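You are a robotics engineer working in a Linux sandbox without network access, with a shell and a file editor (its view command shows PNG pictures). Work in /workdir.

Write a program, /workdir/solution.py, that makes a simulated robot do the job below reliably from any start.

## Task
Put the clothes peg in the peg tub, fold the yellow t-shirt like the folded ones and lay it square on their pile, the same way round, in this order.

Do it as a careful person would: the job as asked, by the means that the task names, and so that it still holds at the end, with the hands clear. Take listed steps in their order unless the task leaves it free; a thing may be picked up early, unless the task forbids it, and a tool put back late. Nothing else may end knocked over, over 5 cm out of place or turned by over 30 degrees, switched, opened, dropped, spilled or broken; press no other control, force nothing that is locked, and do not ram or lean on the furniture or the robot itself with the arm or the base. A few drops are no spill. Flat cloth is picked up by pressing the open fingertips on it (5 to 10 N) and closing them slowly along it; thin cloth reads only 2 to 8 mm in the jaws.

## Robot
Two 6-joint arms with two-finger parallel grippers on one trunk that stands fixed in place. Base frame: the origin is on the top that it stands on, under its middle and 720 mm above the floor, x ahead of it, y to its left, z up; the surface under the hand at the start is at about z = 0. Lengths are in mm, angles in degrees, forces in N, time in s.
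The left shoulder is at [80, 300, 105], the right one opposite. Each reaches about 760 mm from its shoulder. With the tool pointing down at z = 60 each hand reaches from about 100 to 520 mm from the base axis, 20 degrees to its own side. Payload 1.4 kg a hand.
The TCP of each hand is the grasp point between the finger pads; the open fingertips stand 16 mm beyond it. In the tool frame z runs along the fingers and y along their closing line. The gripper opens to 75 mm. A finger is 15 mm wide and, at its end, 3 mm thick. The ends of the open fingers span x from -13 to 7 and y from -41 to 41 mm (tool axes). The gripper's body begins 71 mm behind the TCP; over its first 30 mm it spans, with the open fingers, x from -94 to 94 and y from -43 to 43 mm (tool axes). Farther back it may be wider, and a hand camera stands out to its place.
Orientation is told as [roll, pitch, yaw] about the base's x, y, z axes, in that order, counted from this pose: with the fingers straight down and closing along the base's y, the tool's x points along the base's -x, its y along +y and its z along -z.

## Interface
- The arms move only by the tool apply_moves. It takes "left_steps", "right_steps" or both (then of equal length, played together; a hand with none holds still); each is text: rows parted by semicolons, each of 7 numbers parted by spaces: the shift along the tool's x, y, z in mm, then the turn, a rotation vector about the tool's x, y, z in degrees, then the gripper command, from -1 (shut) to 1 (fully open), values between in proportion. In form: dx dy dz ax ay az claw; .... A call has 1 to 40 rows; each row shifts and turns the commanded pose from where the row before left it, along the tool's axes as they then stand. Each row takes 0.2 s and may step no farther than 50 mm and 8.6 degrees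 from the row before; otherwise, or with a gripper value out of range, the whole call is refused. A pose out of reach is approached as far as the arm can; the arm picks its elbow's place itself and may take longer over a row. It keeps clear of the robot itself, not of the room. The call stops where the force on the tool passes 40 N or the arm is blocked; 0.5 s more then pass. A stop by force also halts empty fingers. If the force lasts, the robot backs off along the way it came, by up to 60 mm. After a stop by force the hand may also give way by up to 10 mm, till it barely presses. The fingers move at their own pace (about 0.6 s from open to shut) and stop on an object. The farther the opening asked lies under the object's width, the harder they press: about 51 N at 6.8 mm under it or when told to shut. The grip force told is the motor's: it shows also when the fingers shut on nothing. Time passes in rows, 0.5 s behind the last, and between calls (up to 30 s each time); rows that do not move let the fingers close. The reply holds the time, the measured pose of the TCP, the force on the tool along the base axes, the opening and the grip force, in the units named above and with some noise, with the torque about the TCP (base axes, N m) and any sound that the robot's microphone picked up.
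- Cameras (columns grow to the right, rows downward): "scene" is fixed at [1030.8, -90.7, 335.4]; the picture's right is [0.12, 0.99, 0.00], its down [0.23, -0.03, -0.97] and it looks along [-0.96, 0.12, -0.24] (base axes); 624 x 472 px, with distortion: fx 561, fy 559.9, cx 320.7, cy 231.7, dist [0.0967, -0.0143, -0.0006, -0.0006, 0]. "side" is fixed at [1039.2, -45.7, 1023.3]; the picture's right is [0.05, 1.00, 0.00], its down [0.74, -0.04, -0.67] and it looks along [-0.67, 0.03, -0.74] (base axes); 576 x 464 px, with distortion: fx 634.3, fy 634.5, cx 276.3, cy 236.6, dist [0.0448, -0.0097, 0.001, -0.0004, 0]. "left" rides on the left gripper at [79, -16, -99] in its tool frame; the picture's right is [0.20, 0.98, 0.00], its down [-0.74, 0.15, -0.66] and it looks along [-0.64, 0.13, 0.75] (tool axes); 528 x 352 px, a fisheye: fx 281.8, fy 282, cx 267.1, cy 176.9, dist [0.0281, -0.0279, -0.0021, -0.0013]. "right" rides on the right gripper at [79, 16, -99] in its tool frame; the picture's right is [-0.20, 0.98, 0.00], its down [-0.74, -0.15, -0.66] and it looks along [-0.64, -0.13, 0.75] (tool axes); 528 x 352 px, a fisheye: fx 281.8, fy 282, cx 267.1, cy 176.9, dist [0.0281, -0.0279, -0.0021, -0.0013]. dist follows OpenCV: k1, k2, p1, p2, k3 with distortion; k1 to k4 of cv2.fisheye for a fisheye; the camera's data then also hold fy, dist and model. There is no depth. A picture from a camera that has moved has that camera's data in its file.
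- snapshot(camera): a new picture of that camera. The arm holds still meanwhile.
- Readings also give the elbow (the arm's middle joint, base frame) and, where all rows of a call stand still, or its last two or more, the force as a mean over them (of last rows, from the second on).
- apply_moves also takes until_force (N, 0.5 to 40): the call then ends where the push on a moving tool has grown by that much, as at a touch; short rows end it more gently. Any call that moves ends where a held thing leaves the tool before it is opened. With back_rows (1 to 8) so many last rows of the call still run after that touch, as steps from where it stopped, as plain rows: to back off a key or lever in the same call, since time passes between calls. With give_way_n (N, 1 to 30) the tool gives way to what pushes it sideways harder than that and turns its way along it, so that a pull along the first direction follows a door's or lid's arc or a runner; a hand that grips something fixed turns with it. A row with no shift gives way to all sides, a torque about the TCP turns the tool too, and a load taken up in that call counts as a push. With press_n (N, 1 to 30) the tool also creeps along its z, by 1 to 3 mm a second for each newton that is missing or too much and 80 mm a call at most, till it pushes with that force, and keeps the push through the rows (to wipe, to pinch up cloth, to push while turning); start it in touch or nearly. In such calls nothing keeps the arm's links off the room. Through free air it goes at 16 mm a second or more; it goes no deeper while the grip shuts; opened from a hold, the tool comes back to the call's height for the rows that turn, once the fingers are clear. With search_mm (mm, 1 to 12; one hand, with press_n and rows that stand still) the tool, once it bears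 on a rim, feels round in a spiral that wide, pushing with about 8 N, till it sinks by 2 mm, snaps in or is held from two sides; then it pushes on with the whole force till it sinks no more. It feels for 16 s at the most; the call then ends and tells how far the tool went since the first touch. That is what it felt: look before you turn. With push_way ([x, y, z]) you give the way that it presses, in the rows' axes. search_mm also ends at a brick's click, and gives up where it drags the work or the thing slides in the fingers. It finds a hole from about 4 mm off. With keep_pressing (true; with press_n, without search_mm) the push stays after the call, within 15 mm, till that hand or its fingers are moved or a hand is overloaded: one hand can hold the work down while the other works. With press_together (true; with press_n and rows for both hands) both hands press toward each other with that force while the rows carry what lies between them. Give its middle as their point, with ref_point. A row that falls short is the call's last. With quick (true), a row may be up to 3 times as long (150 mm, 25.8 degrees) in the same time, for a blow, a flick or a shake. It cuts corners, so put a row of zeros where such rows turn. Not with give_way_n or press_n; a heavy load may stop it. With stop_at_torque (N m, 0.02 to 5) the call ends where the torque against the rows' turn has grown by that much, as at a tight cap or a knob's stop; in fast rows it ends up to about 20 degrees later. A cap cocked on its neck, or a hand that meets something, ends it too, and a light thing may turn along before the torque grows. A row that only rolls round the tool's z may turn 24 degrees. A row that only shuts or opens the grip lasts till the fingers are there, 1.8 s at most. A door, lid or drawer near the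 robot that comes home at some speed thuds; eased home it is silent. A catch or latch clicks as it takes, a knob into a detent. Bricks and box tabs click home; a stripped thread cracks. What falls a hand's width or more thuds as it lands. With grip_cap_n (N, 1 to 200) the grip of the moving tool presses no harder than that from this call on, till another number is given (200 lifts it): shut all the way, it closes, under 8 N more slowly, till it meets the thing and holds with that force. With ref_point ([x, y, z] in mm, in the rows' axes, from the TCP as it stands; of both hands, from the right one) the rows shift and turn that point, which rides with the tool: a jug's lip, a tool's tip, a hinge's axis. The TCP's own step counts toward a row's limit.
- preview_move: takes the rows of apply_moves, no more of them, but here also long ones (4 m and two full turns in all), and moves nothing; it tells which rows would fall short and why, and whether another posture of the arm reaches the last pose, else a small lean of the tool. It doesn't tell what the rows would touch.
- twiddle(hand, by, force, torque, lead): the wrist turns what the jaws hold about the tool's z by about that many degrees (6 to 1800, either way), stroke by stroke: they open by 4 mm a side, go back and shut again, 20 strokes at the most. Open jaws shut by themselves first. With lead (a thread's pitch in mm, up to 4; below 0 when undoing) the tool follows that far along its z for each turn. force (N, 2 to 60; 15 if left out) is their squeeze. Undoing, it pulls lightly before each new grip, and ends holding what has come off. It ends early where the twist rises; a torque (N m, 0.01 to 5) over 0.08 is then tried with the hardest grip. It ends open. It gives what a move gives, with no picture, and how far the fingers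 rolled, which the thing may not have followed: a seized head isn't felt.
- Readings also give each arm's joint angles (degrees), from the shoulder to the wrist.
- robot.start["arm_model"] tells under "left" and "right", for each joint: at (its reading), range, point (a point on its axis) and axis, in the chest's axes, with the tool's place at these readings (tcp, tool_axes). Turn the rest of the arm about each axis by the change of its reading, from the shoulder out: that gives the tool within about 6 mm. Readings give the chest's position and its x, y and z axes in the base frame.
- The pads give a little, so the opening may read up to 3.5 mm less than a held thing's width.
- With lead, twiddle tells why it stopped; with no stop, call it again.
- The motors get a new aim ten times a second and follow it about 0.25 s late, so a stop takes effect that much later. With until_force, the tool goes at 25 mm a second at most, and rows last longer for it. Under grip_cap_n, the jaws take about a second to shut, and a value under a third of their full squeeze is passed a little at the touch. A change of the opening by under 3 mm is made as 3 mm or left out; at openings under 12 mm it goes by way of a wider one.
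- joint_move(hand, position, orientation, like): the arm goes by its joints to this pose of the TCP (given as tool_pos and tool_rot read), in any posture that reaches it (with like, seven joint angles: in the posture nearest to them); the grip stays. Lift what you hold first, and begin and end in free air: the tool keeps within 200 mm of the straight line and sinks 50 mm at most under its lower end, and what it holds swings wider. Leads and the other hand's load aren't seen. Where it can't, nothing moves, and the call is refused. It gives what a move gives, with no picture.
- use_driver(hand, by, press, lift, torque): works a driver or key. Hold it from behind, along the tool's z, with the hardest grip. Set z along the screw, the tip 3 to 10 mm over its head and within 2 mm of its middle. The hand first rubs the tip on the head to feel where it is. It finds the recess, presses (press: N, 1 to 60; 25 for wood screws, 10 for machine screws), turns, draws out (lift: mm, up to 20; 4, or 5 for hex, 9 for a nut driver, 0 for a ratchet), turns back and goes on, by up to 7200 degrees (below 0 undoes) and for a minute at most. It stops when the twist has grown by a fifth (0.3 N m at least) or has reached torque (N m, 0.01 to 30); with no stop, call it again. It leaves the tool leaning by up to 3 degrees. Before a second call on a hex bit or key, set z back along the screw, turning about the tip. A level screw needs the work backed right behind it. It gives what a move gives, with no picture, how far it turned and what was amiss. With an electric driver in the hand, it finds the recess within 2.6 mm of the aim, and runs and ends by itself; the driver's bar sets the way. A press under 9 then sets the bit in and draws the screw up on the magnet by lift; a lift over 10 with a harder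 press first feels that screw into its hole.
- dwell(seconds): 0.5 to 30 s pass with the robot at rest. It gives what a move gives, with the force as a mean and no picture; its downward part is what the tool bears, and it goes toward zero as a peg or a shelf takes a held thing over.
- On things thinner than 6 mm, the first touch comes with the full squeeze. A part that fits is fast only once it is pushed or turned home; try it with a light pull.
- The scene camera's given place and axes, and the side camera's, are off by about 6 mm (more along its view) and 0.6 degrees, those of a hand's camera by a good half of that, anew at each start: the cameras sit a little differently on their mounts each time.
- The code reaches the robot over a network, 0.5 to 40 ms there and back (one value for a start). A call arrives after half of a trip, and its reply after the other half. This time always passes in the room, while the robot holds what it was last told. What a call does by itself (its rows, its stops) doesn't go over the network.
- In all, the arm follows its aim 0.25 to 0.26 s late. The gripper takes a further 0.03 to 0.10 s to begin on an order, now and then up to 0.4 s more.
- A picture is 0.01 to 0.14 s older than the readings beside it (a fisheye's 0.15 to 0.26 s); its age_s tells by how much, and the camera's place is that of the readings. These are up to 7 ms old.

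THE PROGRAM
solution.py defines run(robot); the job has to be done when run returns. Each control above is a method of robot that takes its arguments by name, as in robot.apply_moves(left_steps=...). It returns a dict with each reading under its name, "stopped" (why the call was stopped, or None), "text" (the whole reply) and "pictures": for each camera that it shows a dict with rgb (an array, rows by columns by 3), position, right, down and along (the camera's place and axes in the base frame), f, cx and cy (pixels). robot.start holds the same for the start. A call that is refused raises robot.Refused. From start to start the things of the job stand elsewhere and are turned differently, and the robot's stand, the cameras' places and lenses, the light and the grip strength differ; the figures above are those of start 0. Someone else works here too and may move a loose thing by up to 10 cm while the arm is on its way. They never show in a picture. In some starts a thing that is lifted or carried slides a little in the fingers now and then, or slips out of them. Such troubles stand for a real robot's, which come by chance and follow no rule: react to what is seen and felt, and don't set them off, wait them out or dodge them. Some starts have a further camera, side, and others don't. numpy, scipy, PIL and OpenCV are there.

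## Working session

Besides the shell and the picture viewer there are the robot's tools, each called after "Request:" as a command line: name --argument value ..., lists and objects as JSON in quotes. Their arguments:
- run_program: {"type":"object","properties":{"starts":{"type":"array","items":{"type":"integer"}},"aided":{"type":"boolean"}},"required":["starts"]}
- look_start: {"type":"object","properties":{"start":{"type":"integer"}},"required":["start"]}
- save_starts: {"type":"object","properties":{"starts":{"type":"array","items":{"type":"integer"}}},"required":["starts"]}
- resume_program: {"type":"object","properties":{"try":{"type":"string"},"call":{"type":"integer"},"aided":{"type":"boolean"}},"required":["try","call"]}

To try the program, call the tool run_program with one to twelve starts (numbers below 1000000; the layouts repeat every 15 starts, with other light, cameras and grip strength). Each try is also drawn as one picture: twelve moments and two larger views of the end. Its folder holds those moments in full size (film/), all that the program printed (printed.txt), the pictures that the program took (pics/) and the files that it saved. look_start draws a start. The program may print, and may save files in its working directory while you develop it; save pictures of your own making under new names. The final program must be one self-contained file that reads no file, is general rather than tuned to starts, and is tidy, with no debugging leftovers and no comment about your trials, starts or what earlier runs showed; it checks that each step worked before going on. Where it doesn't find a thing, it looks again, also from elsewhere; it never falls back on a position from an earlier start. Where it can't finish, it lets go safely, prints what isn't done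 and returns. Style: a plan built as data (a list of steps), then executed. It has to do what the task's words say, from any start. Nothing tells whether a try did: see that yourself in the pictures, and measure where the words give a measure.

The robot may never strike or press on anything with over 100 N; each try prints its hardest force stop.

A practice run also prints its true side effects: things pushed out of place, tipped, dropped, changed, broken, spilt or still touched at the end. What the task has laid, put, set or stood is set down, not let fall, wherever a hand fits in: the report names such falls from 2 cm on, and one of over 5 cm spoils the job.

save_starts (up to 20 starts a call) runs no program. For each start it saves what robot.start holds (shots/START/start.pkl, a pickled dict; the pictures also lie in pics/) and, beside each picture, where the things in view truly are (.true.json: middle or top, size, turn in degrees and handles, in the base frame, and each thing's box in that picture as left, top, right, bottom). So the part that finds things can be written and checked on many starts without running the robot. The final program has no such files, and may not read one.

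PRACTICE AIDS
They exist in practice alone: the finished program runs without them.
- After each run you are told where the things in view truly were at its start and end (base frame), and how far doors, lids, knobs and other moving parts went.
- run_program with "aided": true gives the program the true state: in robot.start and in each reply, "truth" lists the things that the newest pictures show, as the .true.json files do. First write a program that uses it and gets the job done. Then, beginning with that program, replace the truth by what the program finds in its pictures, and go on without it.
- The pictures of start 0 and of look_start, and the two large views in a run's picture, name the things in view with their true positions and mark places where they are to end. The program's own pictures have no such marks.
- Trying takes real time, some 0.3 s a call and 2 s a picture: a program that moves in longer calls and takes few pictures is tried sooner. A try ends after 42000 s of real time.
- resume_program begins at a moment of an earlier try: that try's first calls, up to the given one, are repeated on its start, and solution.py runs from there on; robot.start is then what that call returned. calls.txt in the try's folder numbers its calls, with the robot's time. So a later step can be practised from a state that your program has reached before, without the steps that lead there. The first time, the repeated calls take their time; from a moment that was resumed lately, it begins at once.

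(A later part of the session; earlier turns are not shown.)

```bash
cd /workdir; cat dev/src/a_geo.py dev/src/b_hands.py
```

```text
"""Put the clothes peg in its tub, then fold the yellow t-shirt and lay it on the pile."""
import re
from dataclasses import dataclass, replace
from itertools import permutations, product

import cv2
import numpy as np
from scipy import ndimage, optimize
from scipy.spatial.transform import Rotation

HANDS = ("left", "right")
DOWN = np.diag([-1.0, 1.0, -1.0])  # tool axes with the fingers down, closing along y
TIP = np.array([-3.0, 0.0, 16.0])  # middle of the fingertips in the tool frame
OPEN, SHUT = 75.0, 11.0
BEHIND = -70.0  # the elbows stay ahead of this
MARGIN = 3.0  # degrees that the joints keep from their limits


class Trouble(Exception):
    """A step did not work."""


# ---------------------------------------------------------------- geometry

def unit(degrees):
    return np.array([np.cos(np.radians(degrees)), np.sin(np.radians(degrees))])


def bearing(v):
    return float(np.degrees(np.arctan2(v[1], v[0])))


def wrap(degrees, period=360.0):
    return (degrees + period / 2) % period - period / 2


def norm(v):
    return float(np.linalg.norm(v))


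def turn(axis, degrees):
    return Rotation.from_rotvec(np.radians(degrees) * np.asarray(axis, float)).as_matrix()


def turn_z(degrees):
    return turn([0, 0, 1], degrees)


def rotation_vector(matrix):
    return Rotation.from_matrix(matrix).as_rotvec()


def cross_matrix(v):
    return np.cross(np.eye(3), np.asarray(v)[..., None, :])


def at_height(xy, z):
    return np.array([xy[0], xy[1], z], float)


def tool_axes(heading, tilt=0.0, lean=0.0, roll=0.0):
    """Jaws that close across `heading`, their fingers swung toward it by `tilt` and to its left by `lean`."""
    angles = np.stack(np.broadcast_arrays(heading, -np.asarray(tilt), lean), -1)
    return Rotation.from_euler("ZYX", angles, degrees=True).as_matrix() @ DOWN @ turn_z(roll)


def dip(tool, opening):
    """How far the lowest corner of the fingertips lies under their middle."""
    return 7 * abs(tool[2, 0]) + (opening / 2 + 2) * abs(tool[2, 1])


def swung(tool, toward, degrees):
    """The tool with its fingers swung toward a bearing."""
    return turn(at_height(unit(toward - 90), 0), degrees) @ tool


@dataclass
class Box:
    """A rectangle on a level; its first size runs along its heading."""
    middle: np.ndarray
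    heading: float
    size: np.ndarray
    top: float = 0.0

    @property
    def axes(self):
        return np.array([unit(self.heading), unit(self.heading + 90)])

    def point(self, along, across):
        return self.middle + np.stack(np.broadcast_arrays(along, across), -1) @ self.axes

    def local(self, xy):
        return (np.asarray(xy)[..., :2] - self.middle) @ self.axes.T

    def corners(self, grow=0.0):
        return self.point(*(np.array([[-1, -1], [1, -1], [1, 1], [-1, 1]]) * (self.size / 2 + grow)).T)

    def outside(self, xy):
        """How far points lie outside; below zero they are inside."""
        beyond = np.abs(self.local(xy)) - self.size / 2
        return np.linalg.norm(np.maximum(beyond, 0), axis=-1) + np.minimum(beyond.max(-1), 0)

    def facing(self, heading, period=90):
        """The same rectangle, with the heading nearest to the given one."""
        turned = heading + wrap(self.heading - heading, period)
        swapped = round((turned - self.heading) / 90) % 2
        return replace(self, heading=turned, size=self.size[::-1] if swapped else self.size)

    @classmethod
    def round(cls, points, top=0.0):
        """The smallest rectangle round some points, headed along its longer side."""
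        middle, size, heading = cv2.minAreaRect(np.float32(points))
        box = cls(np.array(middle), heading, np.array(size), top)
        return box.facing(heading + 90 * (size[1] > size[0]))


class Picture:
    """A picture with its camera's place, axes and lens."""

    def __init__(self, data):
        self.rgb = np.asarray(data["rgb"])
        self.position = np.array(data["position"], float)
        self.axes = np.array([data["right"], data["down"], data["along"]], float)
        self.focal = np.array([data["f"], data.get("fy", data["f"])])
        self.centre = np.array([data["cx"], data["cy"]])
        self.dist = np.r_[data.get("dist", []), np.zeros(5)][:4]
        if data.get("model") != "fisheye":  # an ordinary lens, in the terms of a fisheye
            self.dist = np.array([1 / 3 + self.dist[0], 2 / 15 + self.dist[:2].sum(), 0, 0])

    def correct(self, error):
        self.position = self.position + error[:3]
        self.axes = self.axes @ Rotation.from_rotvec(error[3:]).as_matrix().T

    def stretch(self, angle):
        return 1 + np.polyval(np.r_[self.dist[::-1], 0], angle * angle)

    def project(self, points):
        d = (np.asarray(points, float) - self.position) @ self.axes.T
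        radius = np.hypot(d[..., 0], d[..., 1]) + 1e-9
        angle = np.arctan2(radius, d[..., 2])
        pixels = d[..., :2] * (angle * self.stretch(angle) / radius)[..., None] * self.focal + self.centre
        pixels[angle > 1.08] = -100
        return pixels

    def rays(self, pixels):
        xy = (np.asarray(pixels, float) - self.centre) / self.focal
        radius = angle = np.linalg.norm(xy, axis=-1) + 1e-9
        for _ in range(8):
            angle = radius / self.stretch(angle)
        local = np.concatenate([xy * (np.sin(angle) / radius)[..., None], np.cos(angle)[..., None]], -1)
        return local @ self.axes


# ---------------------------------------------------------------- the arms

class Arm:
    """Kinematics of one arm, and the error between its readings and its true pose."""

    # Spread of the errors: joint zeros, joint sag, base shift and lean, camera mount.
    SPREAD = np.r_[0.01, 0.012, 0.015, 0.04, 0.04, 0.04, 0.0015, 0.001, 0.005, 0.008,
                   4.0, 2.5, 4.0, 0.007, 0.015, 4.0, 4.0, 4.0, 0.004, 0.004, 0.004]
    STIFFNESS = 1000 * np.array([100, 100, 100, 28, 15, 15])  # N mm per radian
    USUAL = np.r_[0, 0.005, 0, 0.012, 0, 0, 0.002, 0.0004, 0.009, 0.02, 0, 0, 0, 0, -0.012, np.zeros(6)]

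    def __init__(self, model, chest):
        used = [i for i, axis in enumerate(model["axis"]) if norm(axis) > 0.5]
        self.used = used
        self.at = np.array(model["at"])[used]
        self.range = np.array(model["range"])[used]
        self.points = np.array(model["point"])[used] + chest
        self.axes = np.array([np.array(model["axis"][i]) / norm(model["axis"][i]) for i in used])
        self.tcp = np.array(model["tcp"]) + chest
        self.tool = Rotation.from_matrix(np.array(model["tool_axes"]).T).as_matrix()
        self.base = self.points[0, :2]
        self.sign = np.sign(self.axes[0, 2])
        shoulder, elbow, wrist, swivel, roll = self.points[1:]
        centre = roll + self.axes[5] * ((swivel - roll) @ self.axes[5])
        self.shoulder = np.array([norm(shoulder[:2] - self.base), shoulder[2]])
        self.links = norm(elbow - shoulder), norm(wrist - elbow), norm(centre - wrist)
        self.crook = np.degrees(np.arccos((wrist - elbow)[2] / self.links[1])) - self.at[1] - self.at[2]
        self.hand = self.tool.T @ (self.tcp - centre)
        self.roll_sign = np.sign(self.axes[5] @ self.tool[:, 2])
        self.errors = self.USUAL.copy()
        self.opening = OPEN  # the wider it is, the farther the gripper has to keep from the arm's own column
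        # The maker's setting cancels the errors' shift, though not their turn, in the middle of the working space.
        self.cancelled = np.zeros((6, len(self.SPREAD)))
        middle = at_height(self.base + [300, 0], 60)
        usual = self.error_basis(self.inverse(middle, DOWN)[0], middle, False)
        self.cancelled[[0, 2]] = usual[[0, 2]]
        self.cancelled[:, 10:13] = 0

    def azimuth(self, xy):
        return bearing(np.asarray(xy)[:2] - self.base)

    def radius(self, xy):
        return norm(np.asarray(xy)[:2] - self.base)

    def forward(self, joints):
        """TCP, tool axes, joint points and joint axes at these readings."""
        rotation, shift, points, axes = np.eye(3), np.zeros(3), [], []
        for point, axis, angle in zip(self.points, self.axes, np.asarray(joints) - self.at):
            points.append(rotation @ point + shift)
            axes.append(rotation @ axis)
            step = turn(axis, angle)
            shift = rotation @ (point - step @ point) + shift
            rotation = rotation @ step
        return rotation @ self.tcp + shift, rotation @ self.tool, np.array(points), np.array(axes)

    def inverse(self, tcp, tool):
        """Joint readings for poses, and by how many degrees they keep in range, and the arm off the wall and itself."""
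        centre = tcp - tool @ self.hand - at_height(self.base, 0)
        azimuth = np.arctan2(centre[..., 1], centre[..., 0])
        cos, sin = np.cos(azimuth)[..., None], np.sin(azimuth)[..., None]
        out, left, up = tool[..., 0, :] * cos + tool[..., 1, :] * sin, tool[..., 1, :] * cos - tool[..., 0, :] * sin, tool[..., 2, :]
        pitch = np.arctan2(out[..., 2], up[..., 2]) % (2 * np.pi)
        level = out * np.cos(pitch)[..., None] - up * np.sin(pitch)[..., None]
        roll = np.arctan2(-level[..., 1], level[..., 0])
        upper, fore, wrist = self.links
        reach = np.hypot(centre[..., 0], centre[..., 1]) - wrist * np.sin(pitch) - self.shoulder[0]
        rise = centre[..., 2] - wrist * np.cos(pitch) - self.shoulder[1]
        cosine = (reach ** 2 + rise ** 2 - upper ** 2 - fore ** 2) / (2 * upper * fore)
        bend = np.arccos(np.clip(cosine, -1, 1))
        lift = np.arctan2(reach, rise) - np.arctan2(fore * np.sin(bend), upper + fore * np.cos(bend))
        elbow = self.base[0] + (self.shoulder[0] + upper * np.sin(lift)) * np.cos(azimuth)
        joints = np.stack([self.sign * azimuth, lift, bend, pitch - lift - bend,
                           -self.sign * np.arcsin(np.clip(left[..., 2], -1, 1)), self.sign * roll], -1)
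        joints = np.degrees(joints) + [0, 0, -self.crook, self.crook, 90, 0]
        margin = np.minimum(joints - self.range[:, 0], self.range[:, 1] - joints).min(-1)
        body = np.linalg.norm((tcp - 62 * tool[..., 2])[..., :2] - self.base, axis=-1)
        return joints, np.min([margin, 200 * (0.995 - cosine), (elbow - BEHIND) / 4, 115 - np.degrees(abs(azimuth)),
                               (np.hypot(centre[..., 0], centre[..., 1]) - 45) / 4, (body - 116 - self.opening / 2) / 4], 0)

    def yielding(self, joints, point, force):
        """How far the soft joints let a point on the tool shift and turn under a force."""
        _, _, points, axes = self.forward(joints)
        shifts = np.cross(axes, point - points)
        angles = shifts @ force / self.STIFFNESS
        return np.r_[angles @ shifts, angles @ axes]

    def error_basis(self, joints, point, camera):
        """How each error shifts and turns a point that rides on the tool."""
        tcp, tool, points, axes = self.forward(joints)
        by_joint = np.vstack([np.cross(axes, point - points).T, axes.T])
        parts = [(points[1] + points[2]) / 2, (points[2] + points[3]) / 2, *points[3:], tcp - 90 * tool[:, 2]]
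        weights = np.array([10, 7, 3.5, 3.5, 3.5, 6]) / 1000
        torques = [sum(w * np.cross(part - points[j], [0, 0, -1]) @ axes[j]
                       for w, part, link in zip(weights, parts, (1, 2, 2, 3, 4, 5)) if link >= j)
                   for j in range(1, 5)]
        by_base = np.block([[np.eye(3), -cross_matrix(point - at_height(self.base, 0))], [np.zeros((3, 3)), np.eye(3)]])
        by_mount = np.kron(np.eye(2), tool) * camera
        by_sag = by_joint[:, 1:5] * (np.array(torques) - [5, 5, 0.5, 0])
        return np.hstack([by_joint, by_sag, by_base[:, :5], by_mount]) - self.cancelled

    def error(self, joints, point, camera=False):
        return self.error_basis(joints, point, camera) @ self.errors

    def true_pose(self, tcp, tool):
        error = self.error(self.inverse(tcp, tool)[0], tcp)
        return tcp + error[:3], Rotation.from_rotvec(error[3:]).as_matrix() @ tool

    def read_pose(self, tcp, tool):
        """What the readings show when the tool truly has this pose."""
        pose = tcp, tool
        for _ in range(2):
            error = self.error(self.inverse(*pose)[0], pose[0])
            pose = tcp - error[:3], Rotation.from_rotvec(-error[3:]).as_matrix() @ tool
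        return pose

    def within_reach(self, tcp, tool):
        """The pose, rolled, leaned and if need be shifted outward or inward no more than the joints ask for."""
        roll = self.inverse(tcp, tool)[0][5]
        tool = tool @ turn_z(self.roll_sign * (np.clip(roll, *(self.range[5] + [MARGIN + 1, -MARGIN - 1])) - roll))
        if self.inverse(tcp, tool)[1] > MARGIN:
            return tcp, tool
        outward = at_height(unit(self.azimuth(tcp)), 0)
        leans = np.r_[-60:61:2.0]
        tools = Rotation.from_rotvec(np.radians(leans)[:, None] * np.cross(outward, [0, 0, 1])).as_matrix() @ tool
        for shifts in np.zeros(1), np.r_[-150:250:5.0]:
            places = tcp + shifts[:, None, None] * outward
            margins = self.inverse(places, np.broadcast_to(tools, (len(shifts), *tools.shape)))[1]
            cost = np.abs(leans) + 5 * np.abs(shifts)[:, None] + 1000 * np.maximum(MARGIN - margins, 0)
            if margins.max() > MARGIN:
                break
        shift, lean = np.unravel_index(cost.argmin(), cost.shape)
        return places[shift, 0], tools[lean]

    def blend(self, start, end, share):
        """A pose part of the way along a straight line, turned as the wrist can follow."""
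        def split(tcp, tool):
            local = turn_z(-self.azimuth(tcp)) @ tool
            axis = np.cross([0, 0, -1], local[:, 2])
            swing = axis * np.arctan2(norm(axis), -local[2, 2]) / (norm(axis) + 1e-12)
            rest = Rotation.from_rotvec(-swing).as_matrix() @ local @ DOWN
            return np.r_[swing, bearing(rest[:, 0])]
        tcp = start[0] + (end[0] - start[0]) * share
        mix = split(*start) * (1 - share) + split(*end) * share
        tool = turn_z(self.azimuth(tcp)) @ Rotation.from_rotvec(mix[:3]).as_matrix() @ turn_z(mix[3]) @ DOWN
        return self.within_reach(tcp, tool)


@dataclass
class Way:
    """A waypoint: where the fingertips and the tool's axes truly are to be, or else joint readings."""
    tip: object = None
    tool: object = None
    opening: float = None
    joints: object = None
    press: float = 0.0  # N, downward
    rows: int = 1


def way(xy, z, heading, tilt=0.0, lean=0.0, roll=0.0, **more):
    return Way(at_height(xy, z), tool_axes(heading, tilt, lean, roll), **more)


def width(opening):
    """The opening to command: a narrow one shuts the jaws."""
    return min(opening, OPEN) if opening >= SHUT else 0.0


def split_rows(rows, parts):
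    """The same motion, with each row cut into so many equal parts."""
    return np.array([np.r_[Rotation.from_rotvec(-row[3:] * k / n, degrees=True).apply(row[:3]), row[3:]] / n
                     for row, n in zip(rows, parts) for k in range(n)])


class Hands:
    """Moves both hands through waypoints and takes pictures with their cameras."""

    def __init__(self, robot):
        self.robot = robot
        self.reading = dict(robot.start)
        chest = np.array(robot.start["chest position"])
        self.arms = {h: Arm(robot.start["arm_model"][h], chest) for h in HANDS}
        self.command = {h: self.read(h) for h in HANDS}
        self.settled = {h: 1 for h in HANDS}
        self.mounts = {h: self.mount(h, Picture(robot.start["pictures"][h])) for h in HANDS}
        self.lag = {h: np.zeros(6) for h in HANDS}
        self.aperture = {h: OPEN for h in HANDS}

    def read(self, hand):
        angles = Rotation.from_euler("xyz", self.reading[hand + "_tool_rot"], degrees=True)
        return np.array(self.reading[hand + "_tool_pos"], float), angles.as_matrix() @ DOWN

    def mount(self, hand, picture):
        """The camera's place and axes in the tool frame."""
        tcp, tool = self.read(hand)
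        return (picture.position - tcp) @ tool, picture.axes @ tool

    def joints(self, hand):
        return np.array(self.reading[hand + "_joint angles"])[self.arms[hand].used]

    def pose(self, hand):
        return self.arms[hand].true_pose(*self.read(hand))

    def tip(self, hand):
        tcp, tool = self.pose(hand)
        return tcp + tool @ TIP

    def heading(self, hand):
        """The heading of the closing line, counted from the arm's azimuth so as not to wrap."""
        tcp, tool = self.pose(hand)
        azimuth = self.arms[hand].azimuth(tcp)
        return azimuth + wrap(bearing(tool[:, 1]) - 90 - azimuth)

    def opening(self, hand):
        return self.reading[hand + "_opening"]

    def shifted(self, hand, shift, **more):
        """A waypoint beside the hand's present place."""
        return Way(self.tip(hand) + shift, self.pose(hand)[1], **more)

    def aloft(self, hand, xy, z, heading, **more):
        """A waypoint with the fingers swung outward as far as suits the height."""
        swing = np.interp(z, [40, 220, 400, 480, 600], [0, 28, 62, 80, 95])
        return Way(at_height(xy, z), swung(tool_axes(heading), self.arms[hand].azimuth(xy), swing), **more)

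    def target(self, hand, way, fine):
        """The pose to command for a waypoint."""
        arm = self.arms[hand]
        if way.joints is not None:
            return arm.forward(way.joints)[:2]
        tip, tool = way.tip, way.tool
        tcp, leaned = arm.within_reach(tip - tool @ TIP, tool)
        tcp, tool = arm.read_pose(tcp + (tool - leaned) @ TIP, leaned)
        extra = self.lag[hand] * fine
        if way.press:
            joints = arm.inverse(tcp, tool)[0]
            give = arm.yielding(joints, tip, [0, 0, -way.press])
            extra = extra + np.r_[give[:3] + np.cross(give[3:], tcp - tip), give[3:]]
        return arm.within_reach(tcp + extra[:3], Rotation.from_rotvec(extra[3:]).as_matrix() @ tool)

    def stretch(self, hand, start, end, way, count):
        """The rows that lead from one pose to the next."""
        arm = self.arms[hand]
        first, last = arm.inverse(*start)[0], arm.inverse(*end)[0]
        poses = [arm.blend(start, end, share) if way.joints is None else arm.forward(first + (last - first) * share)
                 for share in np.arange(1, count) / count]
        poses = [start, *poses, end]
        return np.array([np.r_[a[1].T @ (b[0] - a[0]), np.degrees(rotation_vector(a[1].T @ b[1]))]
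                         for a, b in zip(poses, poses[1:])])

    def move(self, ways, speed=230.0, rest=0, fine=False, touching=False, **options):
        """Plays the waypoints of one or both hands together; tells whether they got through.

        With `fine` the hands also make up for the lag that their last free move left."""
        for _ in range(4):
            rows, marks = self.rows(ways, speed, fine, options.get("quick"))
            for hand in ways:
                rows[hand] += [[0.0] * 6 + [self.aperture[hand]]] * rest
            ended = self.play(rows, options)
            for hand in ways:
                self.take_stock(hand, ended is None, fine or touching, touching)
            if ended is None:
                return True
            done = int(np.searchsorted(marks, ended, "right"))
            if self.reading["stopped"] or done == len(marks):
                return not self.reading["stopped"]
            ways = {hand: listed[done:] for hand, listed in ways.items()}
        return False

    def rows(self, ways, speed, fine, quick):
        """Each hand's rows for the waypoints, and the number of the row that ends each waypoint."""
        limits = (148.0, 25.5) if quick else (49.5, 8.5)
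        rows, counts = {h: [] for h in ways}, []
        for together in zip(*ways.values()):
            ends, count = {}, max(way.rows for way in together)
            for hand, way in zip(ways, together):
                ends[hand] = self.command[hand]
                self.arms[hand].opening = width(max(self.aperture[hand], way.opening or 0))
                if way.tip is not None or way.joints is not None:
                    ends[hand] = self.target(hand, way, fine)
                count = max(count, int(np.ceil(norm(ends[hand][0] - self.command[hand][0]) / (speed * 0.2))))
            for _ in range(3):
                steps = {h: self.stretch(h, self.command[h], ends[h], way, count) for h, way in zip(ways, together)}
                excess = np.max([np.linalg.norm(s.reshape(-1, 2, 3), axis=2) / limits for s in steps.values()], (0, 2))
                if excess.max() <= 1:
                    break
                count = max(count + 1, int(np.ceil(excess.sum())))
            steps = {h: split_rows(s, np.maximum(np.int32(np.ceil(excess)), 1)) for h, s in steps.items()}
            count = max(map(len, steps.values()))
            counts.append(count)
            for hand, way in zip(ways, together):
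                before = self.aperture[hand]
                self.aperture[hand] = before if way.opening is None else way.opening
                openings = np.linspace(before, self.aperture[hand], count + 1)[1:]
                rows[hand] += np.c_[steps[hand], openings if way.rows > 1 else [openings[-1]] * count].tolist()
                self.command[hand], self.arms[hand].opening = ends[hand], OPEN
        return rows, np.cumsum(counts)

    def play(self, rows, options):
        """Sends the rows; gives the number of the row that ended them early, if one did."""
        for first in range(0, max(map(len, rows.values())), 40):
            steps = {hand + "_steps": "; ".join(
                " ".join(f"{v:.3f}" for v in [*row[:6], 2 * width(row[6]) / OPEN - 1])
                for row in listed[first:first + 40]) for hand, listed in rows.items()}
            self.reading = self.robot.apply_moves(**steps, **options)
            short = re.search(r"out of reach.*?rows? (\d+)", self.reading["text"])
            if short or self.reading["stopped"]:
                return first + (int(short[1]) if short else 0)
        return None

    def take_stock(self, hand, through, biased, touching):
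        """Keeps track of the commanded pose, which the robot doesn't tell, and of the hand's lag behind it."""
        tcp, tool = self.read(hand)
        if not through:
            self.command[hand], self.settled[hand], self.lag[hand] = (tcp, tool), 1, np.zeros(6)
            return
        command_tcp, command_tool = self.command[hand]
        lag = np.r_[command_tcp - tcp, rotation_vector(command_tool @ tool.T)]
        if not biased:
            self.settled[hand] += 1
            drift = lag / self.settled[hand]
            self.command[hand] = command_tcp - drift[:3], Rotation.from_rotvec(-drift[3:]).as_matrix() @ command_tool
            lag = lag - drift
        if not touching:
            self.lag[hand] = lag

    def vantage(self, hand, spot, height, table, offset, opening):
        """Joint readings that put the camera over a spot, with the spot clear of the fingers in its picture."""
        arm, (position, axes) = self.arms[hand], self.mounts[hand]
        eye = at_height(spot[:2] + np.asarray(offset), spot[2] + height)
        gaze = (spot - eye) / norm(spot - eye)
        aim = [0, -0.3, 1] if opening > 50 else [-0.55, -0.25, 1]
        tool = Rotation.align_vectors([gaze], [aim @ axes])[0]
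        tools = (Rotation.from_rotvec(np.radians(np.r_[0:360:6])[:, None] * gaze) * tool).as_matrix()
        tcps = eye - tools @ position
        joints, margin = arm.inverse(tcps, tools)
        wrists = tcps - tools @ arm.hand
        to_wall = np.min([table.size[1] / 2 - table.local(points)[:, 1] for points in (tcps, wrists)], 0)
        cost = np.abs(joints - self.joints(hand)).max(1) + 50 * np.maximum(MARGIN + 5 - margin, 0) + 5 * np.maximum(150 - to_wall, 0)
        best = cost.argmin()
        return arm.inverse(*arm.within_reach(tcps[best], tools[best]))[0]

    def picture(self, hand):
        """A picture of a hand's camera, with the camera where it truly is."""
        picture = Picture(self.robot.snapshot(camera=hand)["pictures"][hand])
        picture.joints, picture.hand = self.joints(hand), hand
        picture.correct(self.arms[hand].error(picture.joints, picture.position, camera=True))
        picture.free = clear_of_fingers(picture, *self.pose(hand), self.opening(hand))
        return picture


def clear_of_fingers(picture, tcp, tool, opening):
    """The pixels that the camera's own gripper doesn't hide."""
    finger = np.array([[8, 0, 16], [-13, 0, 16], [8, 4, 16], [-13, 4, 16], [9, 22, -66], [-30, -4, -58], [-30, 22, -66]])
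    parts = [(finger + [0, opening / 2, 0]) * [1, side, 1] for side in (1, -1)]
    hidden = np.zeros(picture.rgb.shape[:2], np.uint8)
    for part in parts:
        pixels = picture.project(tcp + part @ tool.T)
        cv2.fillConvexPoly(hidden, cv2.convexHull(np.int32(pixels[pixels[:, 0] > -50])), 1)
    height, width = hidden.shape
    hidden[int(0.83 * height):, int(0.15 * width):int(0.85 * width)] = 1
    return cv2.dilate(hidden, cv2.getStructuringElement(cv2.MORPH_ELLIPSE, (17, 17))) == 0
```

```bash
cd /workdir; cat dev/src/e_shirt.py; cat dev/x2.py dev/x1.py; cat dev/pick.py
```

```text
# ---------------------------------------------------------------- seeing the shirt

LENGTH, HALF_WIDTH = 483.0, 174.0
BADGE = np.array([22.0, -6.0])  # where the round print lies on a folded shirt
# Where a sleeve is taken hold of: along the shirt from its hem, and out from its middle line.
SLEEVE = np.array([[250, 180], [290, 215], [330, 228], [370, 228]], float)
# The top edge: out from the middle line, and how far it there lies under the collar's tips.
NECK = np.array([[0, 24, 40, 54, 66, 120], [10, 8, 4, 0, 9, 32]])


def silhouettes(pictures, table, pile, z):
    """The large yellow patches on the table beside the pile, and where the pictures show no yellow."""
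    shown, bare = coloured(pictures, YELLOW, z, beside=pile)
    near = np.abs(table.local(GRID)[..., 1]) < table.size[1] / 2
    return patches(cv2.morphologyEx(np.uint8(shown & near), cv2.MORPH_OPEN, disc(3)), 8000), bare


def find_badge(cloth, blue):
    """The middle of the round print on a shirt's front, if it shows."""
    prints = patches(cv2.morphologyEx(np.uint8(cloth & blue), cv2.MORPH_CLOSE, disc(6)), 1200)
    return GRID[prints[0]].mean(0) if prints else None


def hanging_length(picture, frame, along, z):
    """How far the shirt hangs down from a height, across a frame, as a picture from the front shows it."""
    across, down = np.meshgrid(np.r_[-230:231:CELL], np.r_[0:z:CELL])
    pixels = np.float32(picture.project(np.dstack([frame.point(along, across), z - down])))
    yellow = cv2.remap(yellowness(picture.rgb), pixels, None, cv2.INTER_LINEAR)
    found = patches(cv2.morphologyEx(np.uint8(yellow > max(YELLOW[1], 0.6 * np.percentile(yellow, 90))), cv2.MORPH_OPEN, disc(5)), 15000)
    return np.clip(down[found[0]].max(), 220, 410) if found else 340.0


class Cloth:
    """The shirt's silhouette on the table."""

    def __init__(self, pictures, table, pile, z=3.0, near=None):
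        found, bare = silhouettes(pictures, table, pile, z)
        if not found:
            raise Trouble("the t-shirt isn't to be seen")
        self.mask = found[0] if near is None else min(found, key=lambda patch: norm(GRID[patch].mean(0) - near))
        self.middle, self.badge = GRID[self.mask].mean(0), find_badge(self.mask, bare)
        self.face = 1 if self.badge is None else -1  # 1 where the back is up
        self.depth = ndimage.gaussian_filter(
            CELL * (ndimage.distance_transform_edt(self.mask) - ndimage.distance_transform_edt(~self.mask)), 1.0)
        cells = max(cv2.findContours(np.uint8(self.mask), cv2.RETR_EXTERNAL, cv2.CHAIN_APPROX_NONE)[0], key=len)[:, 0, ::-1]
        self.rim = cells * CELL + CORNER

    def around(self, xy, radius):
        """The middle of the cloth within a radius."""
        points = GRID[self.mask]
        return points[np.linalg.norm(points - xy, axis=1) < radius].mean(0)

    def filling(self, xy, radius):
        """The share of a disc that the cloth covers."""
        return (np.linalg.norm(GRID[self.mask] - xy, axis=1) < radius).sum() * CELL ** 2 / (np.pi * radius ** 2)

    def outermost(self, toward, slack=12.0):
        """The corner, or the middle of the edge, that lies farthest toward a bearing."""
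        reach = self.rim @ unit(toward)
        near = np.linalg.norm(self.rim - self.rim[reach.argmax()], axis=1) < 110
        chosen = self.rim[near & (reach > reach.max() - slack)]
        return chosen[np.abs((chosen - chosen.mean(0)) @ unit(toward + 90)).argmin()]

    def tips(self):
        """The points where the silhouette sticks out."""
        filling = sample(ndimage.gaussian_filter(np.float32(self.mask), 22 / CELL), self.rim)
        return self.rim[(filling == ndimage.minimum_filter1d(filling, 31, mode="wrap")) & (filling < 0.4)]

    def crossing(self, start, toward, reach=400):
        """Where a line from a point on the cloth leaves it."""
        line = start + np.r_[0:reach:1.0][:, None] * unit(toward)
        return line[np.argmax(np.r_[sample(self.depth, line)[:-1] < 0, True])]

    def rectangle(self, heading):
        """The rectangle that most of the rim follows."""
        rough = Box.round(self.rim).facing(heading)
        fit = optimize.least_squares(lambda p: Box(p[:2], p[2], p[3:]).outside(self.rim),
                                     np.r_[rough.middle, rough.heading, rough.size], loss="soft_l1", f_scale=4).x
        return Box(fit[:2], fit[2], fit[3:])

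    def hem(self):
        """A straight edge as long as the hem, with square corners: a frame at its middle, headed into the cloth."""
        found = []
        for first, second in permutations(self.tips(), 2):
            width = norm(second - first)
            hem = Box((first + second) / 2, wrap(bearing(second - first) - 90), np.array([0, width]))
            edge = np.r_[hem.point(0, np.linspace(-0.5, 0.5, 12) * width), hem.point(np.r_[20:90:15], width / 2),
                         hem.point(np.r_[20:90:15], -width / 2)]
            off = np.abs(sample(self.depth, edge)).mean()
            if 280 < width < 385 and off < 14 and sample(self.depth, hem.point(50, 0)) > 25 and unit(hem.heading)[0] < -0.9:
                found.append((off, hem))
        return min(found, key=lambda item: item[0])[1] if found else None

    def collar(self, frame):
        """Turns a frame at the hem toward the neck; gives it, how far off the collar is, and the neck's misfit."""
        found = [(frame, 0.0, np.inf)]
        for heading in frame.heading + np.r_[-12:12.1:0.25]:
            turned = replace(frame, heading=heading)
            along, across = turned.local(self.rim).T
            near = (along > 300) & (np.abs(across) < 85)
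            if near.sum() > 60:
                tops = along[near] + np.interp(np.abs(across[near]), *NECK)
                slope = np.clip(np.polyfit(across[near], tops, 1)[0], -0.08, 0.08)
                found.append((turned, tops.mean(), np.std(tops - slope * across[near])))
        return min(found, key=lambda item: item[2])
SNAP=()
def print(*a): say('P:',*[str(x)[:130] for x in a])
def slabs(): return ' '.join(f"{I(THINGS[k]['centre'][:2])}{THINGS[k]['yaw']-90:.0f}" for k in sorted(THINGS) if k.startswith('folded'))
_pp=push_pile
def push_pile(job,w,p,*g):
    a=job.pile; say('PUSH',I(a.middle),round(a.heading),'->',I(p.middle),round(p.heading)); _pp(job,w,p,*g)
_sp=see_pile
def see_pile(job):
    try: return _sp(job)
    finally: p=job.pile; say('SEEN',I(p.middle),round(p.heading),'true',slabs())
_fp=find_pack
def find_pack(job):
    c,p=_fp(job); o=p.outside(c.rim); t=THINGS['yellow t-shirt']
    if sys._getframe(1).f_code.co_name!='lay_on_pile':
        say('pack',I(p.middle),round(p.heading),I(p.size),'out',I([o.min(),o.max()]),'badge',c.badge is not None and I(p.local(c.badge)),'under',round(job.under),'own',I(p.local(np.array(t['own_corners']))),'top',t['top_z'])
    return c,p
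def peek(job): find_pack(job)
_tp=top_of_pile
def top_of_pile(job):
    c=_tp(job); p=job.pile; o=p.local(c.rim); r=c.rectangle(p.heading)
    info=('rim',I(o.min(0)),I(o.max(0)),'out',round(p.outside(c.rim).max()),'rect',I(p.local(r.middle)),round(r.heading-p.heading),I(r.size),'badge',c.badge is not None and I(p.local(c.badge)))
    if sys._getframe(1).f_code.co_name=='check_pile':
        s=THINGS['folded yellow t-shirt2']; f=Box(np.array(s['centre'][:2]),s['yaw']-90,np.array([244,215.])); t=THINGS['yellow t-shirt']
        say('ONPILE',*info,'was',I(job.print_at),'|true',I(f.local(np.array(t['corners']))),'neck',I(f.local(np.array(t['neck']))),'top',t['top_z'],'slab',I(job.pile.local(f.middle)),round(f.heading-job.pile.heading))
    else: say('TOP',*info)
    return c
def checked(job): attempt(job,check_pile)
_snap=snap
def snap(hands):
    hands.robot.snapshot(camera='scene'); s=THINGS['folded yellow t-shirt2']; f=Box(np.array(s['centre'][:2]),s['yaw']-90,np.array([244,215.])); t=THINGS['yellow t-shirt']; c=np.array(t['corners']+[t['neck']])
    say('   in pile',I(np.c_[f.local(c),c[:,2]]),'tips',I([f.local(hands.tip(h)) for h in HANDS]))
def scene(job):
    job.hands.robot.snapshot(camera='scene'); t=THINGS['yellow t-shirt']; s=THINGS['folded yellow t-shirt2']; f=Box(np.array(s['centre'][:2]),s['yaw']-90,np.array([244,215.]))
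    say('scene',I(f.local(np.array(t['corners']))),'neck',I(f.local(np.array(t['neck']))),'top',t['top_z'],slabs(),'home',I(job.pile_home.middle),round(job.pile_home.heading))
def fix(job): job.pile_top=job.pile.top
BUDGET=7500
def late():
    if time.time()-T0>BUDGET: raise SystemError('enough')
_nl=next_lay
def next_lay(job,c,laid,k):
    h=c.hem(); say('fit',{'heap':None}.get(laid[-1],laid[-1]),'face',c.face,'hem',h and (I(h.middle),round(h.heading),round(h.size[1]))); late()
    save_state(job,'lay')
    return _nl(job,c,laid,k)
_fo=follow
def follow(job,c):
    f,l,m=c.collar(job.shirt); b=job.shirt; _fo(job,c); ok=job.shirt is not b; o=job.shirt.local(c.rim); say(f'neck {f.heading:.1f}deg {l:.0f} sd{m:.1f}',int(ok),f'fr{b.heading:.1f}','w',I([o[:,1].min(),o[:,1].max()]),'foot',round(o[:,0].min())); return ok
_st=stretch
def stretch(job,*a):
    s=_st(job,*a); say('span',round(s)); return s
_at=attempt
def attempt(job,action):
    say('==',action.__name__); ok=_at(job,action); save_state(job,action.__name__)
    if action.__name__=='check_pile': job.hands.robot.snapshot(camera='scene'); job.view('right',at_height(job.pile.middle,job.pile.top),110,(60,-300),opening=0)
    return ok
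def whole(job):
    try: say(execute(job,PLAN))
    except SystemError: say('ENOUGH')
    say(execute(job,TIDY_UP))
    if job.pile_home: top_of_pile(job); scene(job)

_hl=hanging_length
def hanging_length(p,frame,along,z):
    d=_hl(p,frame,along,z); t=THINGS['yellow t-shirt']; say('hang',round(d),'true',round(z-min(c[2] for c in t['own_corners']+[t['neck']])),'box',round(z-(2*t['centre'][2]-t['top_z'])))
    cv2.imwrite(f'hang_{NCALL[0]:03d}.jpg',p.rgb[...,::-1]); return d
_pa=partners
def partners(c,otherwise):
    r=_pa(c,otherwise); t=THINGS['yellow t-shirt']; T=np.array(t['own_corners']+[t['neck']])[:,:2]
    say('pair',int(otherwise),r and ''.join(f"{'hHsSn'[np.linalg.norm(T-x,axis=1).argmin()]}{int(np.linalg.norm(T-x,axis=1).min())}" for x in r)); return r
# pick.py run start:index ... : orthos of the index-th overlook ; env X window, R res, C columns
exec(open('/workdir/dev/off.py').read())
run=sys.argv[1]; ims=[]; res=float(os.environ.get('R',1.4)); C=int(os.environ.get('C',3))
X=[int(v) for v in os.environ.get('X','30,600,-300,340').split(',')]
for a in sys.argv[2:]:
    s,*ks=a.split(':'); d=f'{run}_start{s}'; P=load(d)
    G=[g for g in groups_of(P)[int(os.environ.get('SKIP',8)):] if len(g)==2 and {p.hand for p in g}=={'left','right'}]
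    for k in ks:
        if not -len(G)<=int(k)<len(G): continue
        im=ortho(G[int(k)],*X,res=res,z=float(os.environ.get('Z',3))); cv2.putText(im,f'{s}:{k}',(5,18),0,.6,(255,255,255),2); ims.append(im)
while len(ims)%C: ims.append(ims[0]*0)
cv2.imwrite('/workdir/view/a.png',np.vstack([np.hstack(ims[i:i+C]) for i in range(0,len(ims),C)]))
```

```bash
cd /workdir; grep -n -i -B12 -A12 "out of reach" runs/077_start237/log.txt | head -120 | cut -c1-260
```

```text
115-neck -6.3deg 480 sd1.9 1 fr-6.3 w [-123,109] foot 8
116-[143 1869s 191+2.4] fold_inward |l [269,473,377] h41 t57 lv1 F[2,-3,-8] op75.1
117-[144 1888s 193+2.0] nip |r [74,-125,81]e[-1,-1,1] h-4 t30 lv4 F[-1,-3,-2] op36.0
118-[145 1896s 194+0.7] nip |r [73,-124,45]e[-1,0,2] h-4 t31 lv4 F[0,1,3] op36.0
119-[146 1905s 194+0.8] nip |r [75,-124,19]e[1,0,-1] h-4 t30 lv4 F[-2,0,2] op36.0
120-[147 1941s 196+1.7] nip |r [77,-107,10]e[1,1,8] h-3 t31 lv4 F[-3,-4,16] op0.0
121-[148 1959s 197+1.2] nip |r [78,-112,41]e[2,0,1] h-4 t31 lv4 F[0,2,-3] op36.0
122-[149 1971s 198+0.8] nip |r [75,-111,23]e[-1,1,3] h-4 t30 lv5 F[4,-3,0] op36.0
123-[150 2014s 200+2.2] nip |r [77,-91,9]e[0,5,10] h-3 t31 lv6 F[-2,-5,17] op1.4
124-[151 2039s 202+1.2] nip |r [78,-101,40]e[1,-1,0] h-4 t31 lv4 F[0,-5,-2] op36.0
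125-[152 2048s 202+0.8] nip |r [76,-99,23]e[0,2,3] h-4 t30 lv5 F[0,1,2] op36.0
126-[153 2071s 204+1.7] nip |r [80,-79,8]e[2,6,12] h-3 t32 lv5 F[-1,-5,19] op2.4
127:[154 2090s 206+1.6] fold_inward right hand out of reach, approached as far as the arm can: row 5 (row 5: the arm would meet the robot's body; short by 5.0 mm and 5.0 degrees) |r [80,-91,29]e[0,-2,3] h-15 t34 lv-15 F[0,-5,-2] op2.0
128:[158 2132s 209+3.6] fold_inward right hand out of reach, approached as far as the arm can: row 1 (row 1: the arm would meet the robot's body; short by 22.0 mm and 3.0 degrees) |r [80,-91,29]e[-6,-57,-55] h-15 t34 lv-14 F[0,0,0] op13.9
129:P: A side is folded anew: a move was cut short (out of reach).
130-[159 2148s 210+0.9] recover |l [268,473,380]e[0,0,1] h42 t58 lv1 F[0,-3,-5] op75.1
131:[163 2188s 214+3.5] recover right hand out of reach, approached as far as the arm can: row 1 (row 1: the arm would meet the robot's body; short by 29.0 mm and 7.0 degrees) |r [79,-91,33]e[0,-1,-117] h-15 t34 lv-14 F[0,1,0] op44.9
132:[167 2225s 217+3.7] overlook right hand out of reach, approached as far as the arm can: row 1 (row 1: the arm would meet the robot's body; short by 34.0 mm and 25.0 degrees) |l [349,315,319] h48 t47 lv-44 F[0,2,2] op75.1 |r [79,-91,33] h-15 t34 lv-14 F[1,1
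133:P: Trouble: a move was cut short (out of reach).
134-[168 2238s 218+1.0] recover |l [349,316,319]e[0,0,0] h48 t47 lv-44 F[0,0,0] op75.1
135:[172 2290s 222+3.2] recover right hand out of reach, approached as far as the arm can: row 1 (row 1: the arm would meet the robot's body; short by 29.0 mm and 7.0 degrees) |r [79,-91,33]e[0,0,-117] h-15 t34 lv-14 F[0,1,-1] op74.8
136-== make_way
137-== spread_shirt
138:[176 2326s 225+3.2] overlook right hand out of reach, approached as far as the arm can: row 1 (row 1: the arm would meet the robot's body; short by 35.0 mm and 25.0 degrees) |l [353,243,315] h77 t51 lv-48 F[0,0,-1] op75.1 |r [79,-91,33] h-15 t34 lv-14 F[0,
139:P: Trouble: a move was cut short (out of reach).
140-[177 2338s 226+0.9] recover |l [353,243,315]e[0,0,0] h77 t51 lv-48 F[-1,0,0] op75.1
141:[181 2377s 229+3.3] recover right hand out of reach, approached as far as the arm can: row 1 (row 1: the arm would meet the robot's body; short by 30.0 mm and 7.0 degrees) |r [79,-91,33]e[0,0,-117] h-15 t34 lv-14 F[-1,2,0] op74.8
142-== spread_shirt
143:[185 2411s 232+3.0] overlook right hand out of reach, approached as far as the arm can: row 1 (row 1: the arm would meet the robot's body; short by 34.0 mm and 25.0 degrees) |l [350,213,317] h90 t55 lv-41 F[1,1,1] op75.1 |r [79,-91,33] h-15 t34 lv-14 F[0,0
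144:P: Trouble: a move was cut short (out of reach).
145-[186 2422s 233+1.0] recover |l [350,213,317]e[0,0,0] h90 t55 lv-41 F[0,1,1] op75.1
146:[190 2482s 236+3.2] recover right hand out of reach, approached as far as the arm can: row 1 (row 1: the arm would meet the robot's body; short by 29.0 mm and 7.0 degrees) |r [79,-91,33]e[0,0,-117] h-15 t34 lv-14 F[0,1,0] op74.8
147-== spread_shirt
148:[194 2544s 239+3.1] overlook right hand out of reach, approached as far as the arm can: row 1 (row 1: the arm would meet the robot's body; short by 34.0 mm and 25.0 degrees) |l [348,200,318] h94 t57 lv-37 F[3,3,4] op75.1 |r [79,-91,33] h-15 t34 lv-14 F[1,1
149:P: Trouble: a move was cut short (out of reach).
150-[195 2557s 240+0.9] recover |l [348,200,318]e[0,0,0] h94 t57 lv-37 F[0,1,1] op75.1
151:[199 2620s 243+3.3] recover right hand out of reach, approached as far as the arm can: row 1 (row 1: the arm would meet the robot's body; short by 29.0 mm and 7.0 degrees) |r [79,-91,33]e[0,0,-117] h-15 t34 lv-14 F[0,2,0] op74.8
152-['spread the t-shirt out', "fold the t-shirt's sides in", 'draw the collar on to the table', 'fold the t-shirt in half', 'get the t-shirt folded like those on the pile', 'bring the pile within reach of both hands', 'lay the t-shirt on the pile', 'pat the t
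153-== put_pile_back
154-== put_tub_back
155:[203 2674s 246+3.0] view right hand out of reach, approached as far as the arm can: row 1 (row 1: the arm would meet the robot's body; short by 50.0 mm and 23.0 degrees) |r [79,-91,33] h-15 t34 lv-14 F[0,0,0] op74.8 T [[63,-61,19],[81,35,20],[356,-14,23],[
156:P: Trouble: a move was cut short (out of reach).
157-[204 2688s 247+1.0] recover |l [348,200,318]e[0,0,0] h94 t57 lv-37 F[0,1,1] op75.1
158:[208 2735s 251+3.2] recover right hand out of reach, approached as far as the arm can: row 1 (row 1: the arm would meet the robot's body; short by 29.0 mm and 7.0 degrees) |r [79,-91,33]e[0,0,-117] h-15 t34 lv-14 F[0,1,0] op74.8
159-== put_tub_back
160:[212 2768s 254+3.0] view right hand out of reach, approached as far as the arm can: row 1 (row 1: the arm would meet the robot's body; short by 50.0 mm and 23.0 degrees) |r [79,-91,33] h-15 t34 lv-14 F[1,0,0] op74.8 T [[63,-61,19],[81,35,20],[356,-14,23],[
161:P: Trouble: a move was cut short (out of reach).
162-[213 2778s 255+1.0] recover |l [348,200,318]e[0,0,0] h94 t57 lv-37 F[1,0,1] op75.1
163:[217 2814s 258+3.2] recover right hand out of reach, approached as far as the arm can: row 1 (row 1: the arm would meet the robot's body; short by 30.0 mm and 7.0 degrees) |r [79,-91,33]e[0,0,-117] h-15 t34 lv-14 F[0,0,-2] op74.8
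164-== put_tub_back
165:[221 2868s 261+3.1] view right hand out of reach, approached as far as the arm can: row 1 (row 1: the arm would meet the robot's body; short by 49.0 mm and 23.0 degrees) |r [79,-91,33] h-15 t34 lv-14 F[0,0,0] op74.8 T [[63,-61,18],[81,35,20],[356,-14,23],[
166:P: Trouble: a move was cut short (out of reach).
167-[222 2888s 262+0.9] recover |l [348,200,318]e[0,0,0] h94 t57 lv-37 F[0,0,1] op75.1
168:[226 2936s 265+3.3] recover right hand out of reach, approached as far as the arm can: row 1 (row 1: the arm would meet the robot's body; short by 29.0 mm and 7.0 degrees) |r [79,-91,33]e[0,0,-117] h-15 t34 lv-14 F[0,1,0] op74.8
169-== put_tub_back
170:[230 2983s 268+3.0] view right hand out of reach, approached as far as the arm can: row 1 (row 1: the arm would meet the robot's body; short by 50.0 mm and 23.0 degrees) |r [79,-91,33] h-15 t34 lv-14 F[0,1,-1] op74.8 T [[63,-61,18],[81,35,20],[356,-14,23],
171:P: Trouble: a move was cut short (out of reach).
172-[231 2996s 269+1.0] recover |l [348,200,318]e[0,0,0] h94 t57 lv-37 F[0,1,1] op75.1
173:[235 3040s 272+3.2] recover right hand out of reach, approached as far as the arm can: row 1 (row 1: the arm would meet the robot's body; short by 29.0 mm and 7.0 degrees) |r [79,-91,33]e[0,0,-117] h-15 t34 lv-14 F[0,1,-1] op74.8
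174-== clear_hands
175:[239 3094s 275+3.0] clear_hands right hand out of reach, approached as far as the arm can: row 1 (row 1: the arm would meet the robot's body; short by 35.0 mm and 25.0 degrees) |l [347,194,320] h96 t58 lv-35 F[1,1,3] op75.1 |r [79,-91,33] h-15 t34 lv-14 F[
176:P: Trouble: a move was cut short (out of reach).
177-[240 3112s 276+1.0] recover |l [347,194,320]e[0,0,0] h96 t58 lv-35 F[0,0,2] op75.1
178:[244 3168s 280+3.2] recover right hand out of reach, approached as far as the arm can: row 1 (row 1: the arm would meet the robot's body; short by 29.0 mm and 7.0 degrees) |r [79,-91,33]e[0,0,-117] h-15 t34 lv-14 F[0,1,0] op74.8
179-== clear_hands
180:[248 3225s 283+3.1] clear_hands right hand out of reach, approached as far as the arm can: row 1 (row 1: the arm would meet the robot's body; short by 35.0 mm and 25.0 degrees) |l [346,192,321] h97 t59 lv-33 F[1,1,1] op75.1 |r [79,-91,33] h-15 t34 lv-14 F[
181:P: Trouble: a move was cut short (out of reach).
182-[249 3243s 284+0.9] recover |l [346,191,321]e[0,0,0] h97 t59 lv-33 F[1,1,1] op75.1
183:[253 3305s 287+3.3] recover right hand out of reach, approached as far as the arm can: row 1 (row 1: the arm would meet the robot's body; short by 29.0 mm and 7.0 degrees) |r [79,-91,33]e[0,0,-117] h-15 t34 lv-14 F[1,1,-1] op74.8
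184-== clear_hands
185:[257 3361s 290+3.0] clear_hands right hand out of reach, approached as far as the arm can: row 1 (row 1: the arm would meet the robot's body; short by 34.0 mm and 25.0 degrees) |l [346,190,321] h97 t59 lv-33 F[0,0,0] op75.1 |r [79,-91,33] h-15 t34 lv-14 F[
186:P: Trouble: a move was cut short (out of reach).
187-[258 3380s 291+1.0] recover |l [346,190,321]e[0,0,0] h97 t59 lv-33 F[0,0,1] op75.1
188:[262 3443s 294+3.2] recover right hand out of reach, approached as far as the arm can: row 1 (row 1: the arm would meet the robot's body; short by 29.0 mm and 7.0 degrees) |r [79,-91,33]e[0,0,-117] h-15 t34 lv-14 F[0,2,0] op74.8
189-['put the peg tub back', 'take the hands clear']
```

```bash
cd /workdir; grep -h "robot's body" runs/07[0-7]*/log.txt | grep -v "^\[[0-9]* [0-9]*s [0-9+.]*\] \(recover\|overlook\|view\|clear_hands\)" | sed -e 's/, approached as far as the arm can//' | cut -c1-230 | head -30; grep -c "out of reach" runs/07[57]*/log.txt; cat dev/finv.py; python3 dev/finv.py 077
```

```text
[103 1111s 127+5.4] draw_on right hand out of reach: row 1 (row 1: the arm would meet the robot's body; short by 11.0 mm and 1.0 degrees) |l [71,153,14]e[1,-1,0] h-150 t0 lv0 F[0,2,-1] op2.4 |r [79,-152,20]e[9,2,6] h150 t1 lv-1 F[
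[159 1816s 198+3.4] fold_inward right hand out of reach: row 1 (row 1: the arm would meet the robot's body; short by 20.0 mm and 0.0 degrees) |r [84,-92,21]e[3,-55,-62] h-5 t30 lv-21 F[0,-2,0] op13.7
[158 1934s 212+3.0] fold_inward right hand out of reach: row 1 (row 1: the arm would meet the robot's body; short by 16.0 mm and 12.0 degrees) |r [64,-104,-1]e[1,-18,-27] h-6 t25 lv2 F[0,-1,6] op2.0
[133 1828s 178+5.3] draw_on right hand out of reach: row 1 (row 1: the arm would meet the robot's body; short by 9.0 mm and 1.0 degrees) |l [70,154,13]e[0,0,-1] h-150 t0 lv0 F[0,3,-2] op2.5 |r [74,-149,19]e[4,5,5] h150 t1 lv-1 F[2
[217 3786s 295+5.4] draw_on right hand out of reach: row 1 (row 1: the arm would meet the robot's body; short by 14.0 mm and 2.0 degrees) |l [71,154,14]e[1,0,0] h-150 t1 lv0 F[1,1,0] op2.8 |r [84,-157,22]e[14,-3,8] h150 t1 lv-1 F[
[637 8089s 849+4.7] push_pile left hand out of reach: row 1 (row 1: the arm would meet the robot's body; short by 13.0 mm and 3.0 degrees) |l [114,543,16]e[-10,17,3] h51 t38 lv3 F[-3,2,1] op75.1
[90 737s 108+4.3] draw_on left hand out of reach: row 17 (row 17: the arm would meet the robot's body; short by 27.0 mm and 2.0 degrees) |l [212,284,44]e[2,-8,30] h0 t3 lv-2 F[1,-2,1] op2.9 |r [213,-234,16]e[3,8,2] h-0 t2 lv2 F[-4
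[154 2090s 206+1.6] fold_inward right hand out of reach: row 5 (row 5: the arm would meet the robot's body; short by 5.0 mm and 5.0 degrees) |r [80,-91,29]e[0,-2,3] h-15 t34 lv-15 F[0,-5,-2] op2.0
[158 2132s 209+3.6] fold_inward right hand out of reach: row 1 (row 1: the arm would meet the robot's body; short by 22.0 mm and 3.0 degrees) |r [80,-91,29]e[-6,-57,-55] h-15 t34 lv-14 F[0,0,0] op13.9
[107 1004s 135+4.1] draw_on left hand out of reach: row 17 (row 17: the arm would meet the robot's body; short by 27.0 mm and 2.0 degrees) |l [206,281,40]e[1,-4,26] h-0 t3 lv-2 F[0,0,1] op2.6 |r [207,-239,16]e[1,6,2] h-0 t2 lv2 F[
runs/075_start195/log.txt:0
runs/075_start196/log.txt:0
runs/075_start199/log.txt:0
runs/075_start201/log.txt:0
runs/075_start202/log.txt:2
runs/075_start203/log.txt:0
runs/075_start204/log.txt:0
runs/075_start205/log.txt:1
runs/075_start206/log.txt:2
runs/075_start209/log.txt:0
runs/075_start217/log.txt:0
runs/075_start220/log.txt:1
runs/077_start226/log.txt:0
runs/077_start227/log.txt:0
runs/077_start228/log.txt:0
runs/077_start230/log.txt:2
runs/077_start232/log.txt:0
runs/077_start234/log.txt:0
runs/077_start235/log.txt:1
runs/077_start237/log.txt:37
runs/077_start239/log.txt:0
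runs/077_start241/log.txt:0
runs/077_start250/log.txt:2
runs/077_start254/log.txt:0
# finv.py RUN [starts]: the last look from above at the pile, with the true slab, and the oblique look
exec(open('/workdir/dev/off.py').read())
rows=[]
for d in sorted(glob.glob(f'/workdir/runs/{sys.argv[1]}_start*')):
    st=d.split('start')[1]
    if len(sys.argv)>2 and st not in sys.argv[2:]: continue
    if 'ONPILE' not in open(d+'/log.txt').read(): continue
    P=load(os.path.basename(d)); p=P[-1]; s=p.truth['folded yellow t-shirt2']; m=s['centre']; X=[m[0]-170,m[0]+170,m[1]-170,m[1]+170]
    im=ortho([p],*X,res=1.25,z=80)[:272,:272].copy(); draw(im,Box(np.array(m[:2]),s['yaw']-90,np.array([244,215.])).corners(),X[0],X[2],1.25,(0,0,255))
    im=cv2.warpAffine(im,cv2.getRotationMatrix2D((136,136),-(s['yaw']-90),1),(272,272)); cv2.putText(im,st,(5,14),0,.5,(255,255,255),1); rows.append(im)
while len(rows)%5: rows.append(rows[0]*0)
cv2.imwrite('/workdir/view/a.png',np.vstack([np.hstack(rows[i:i+5]) for i in range(0,len(rows),5)]))
```

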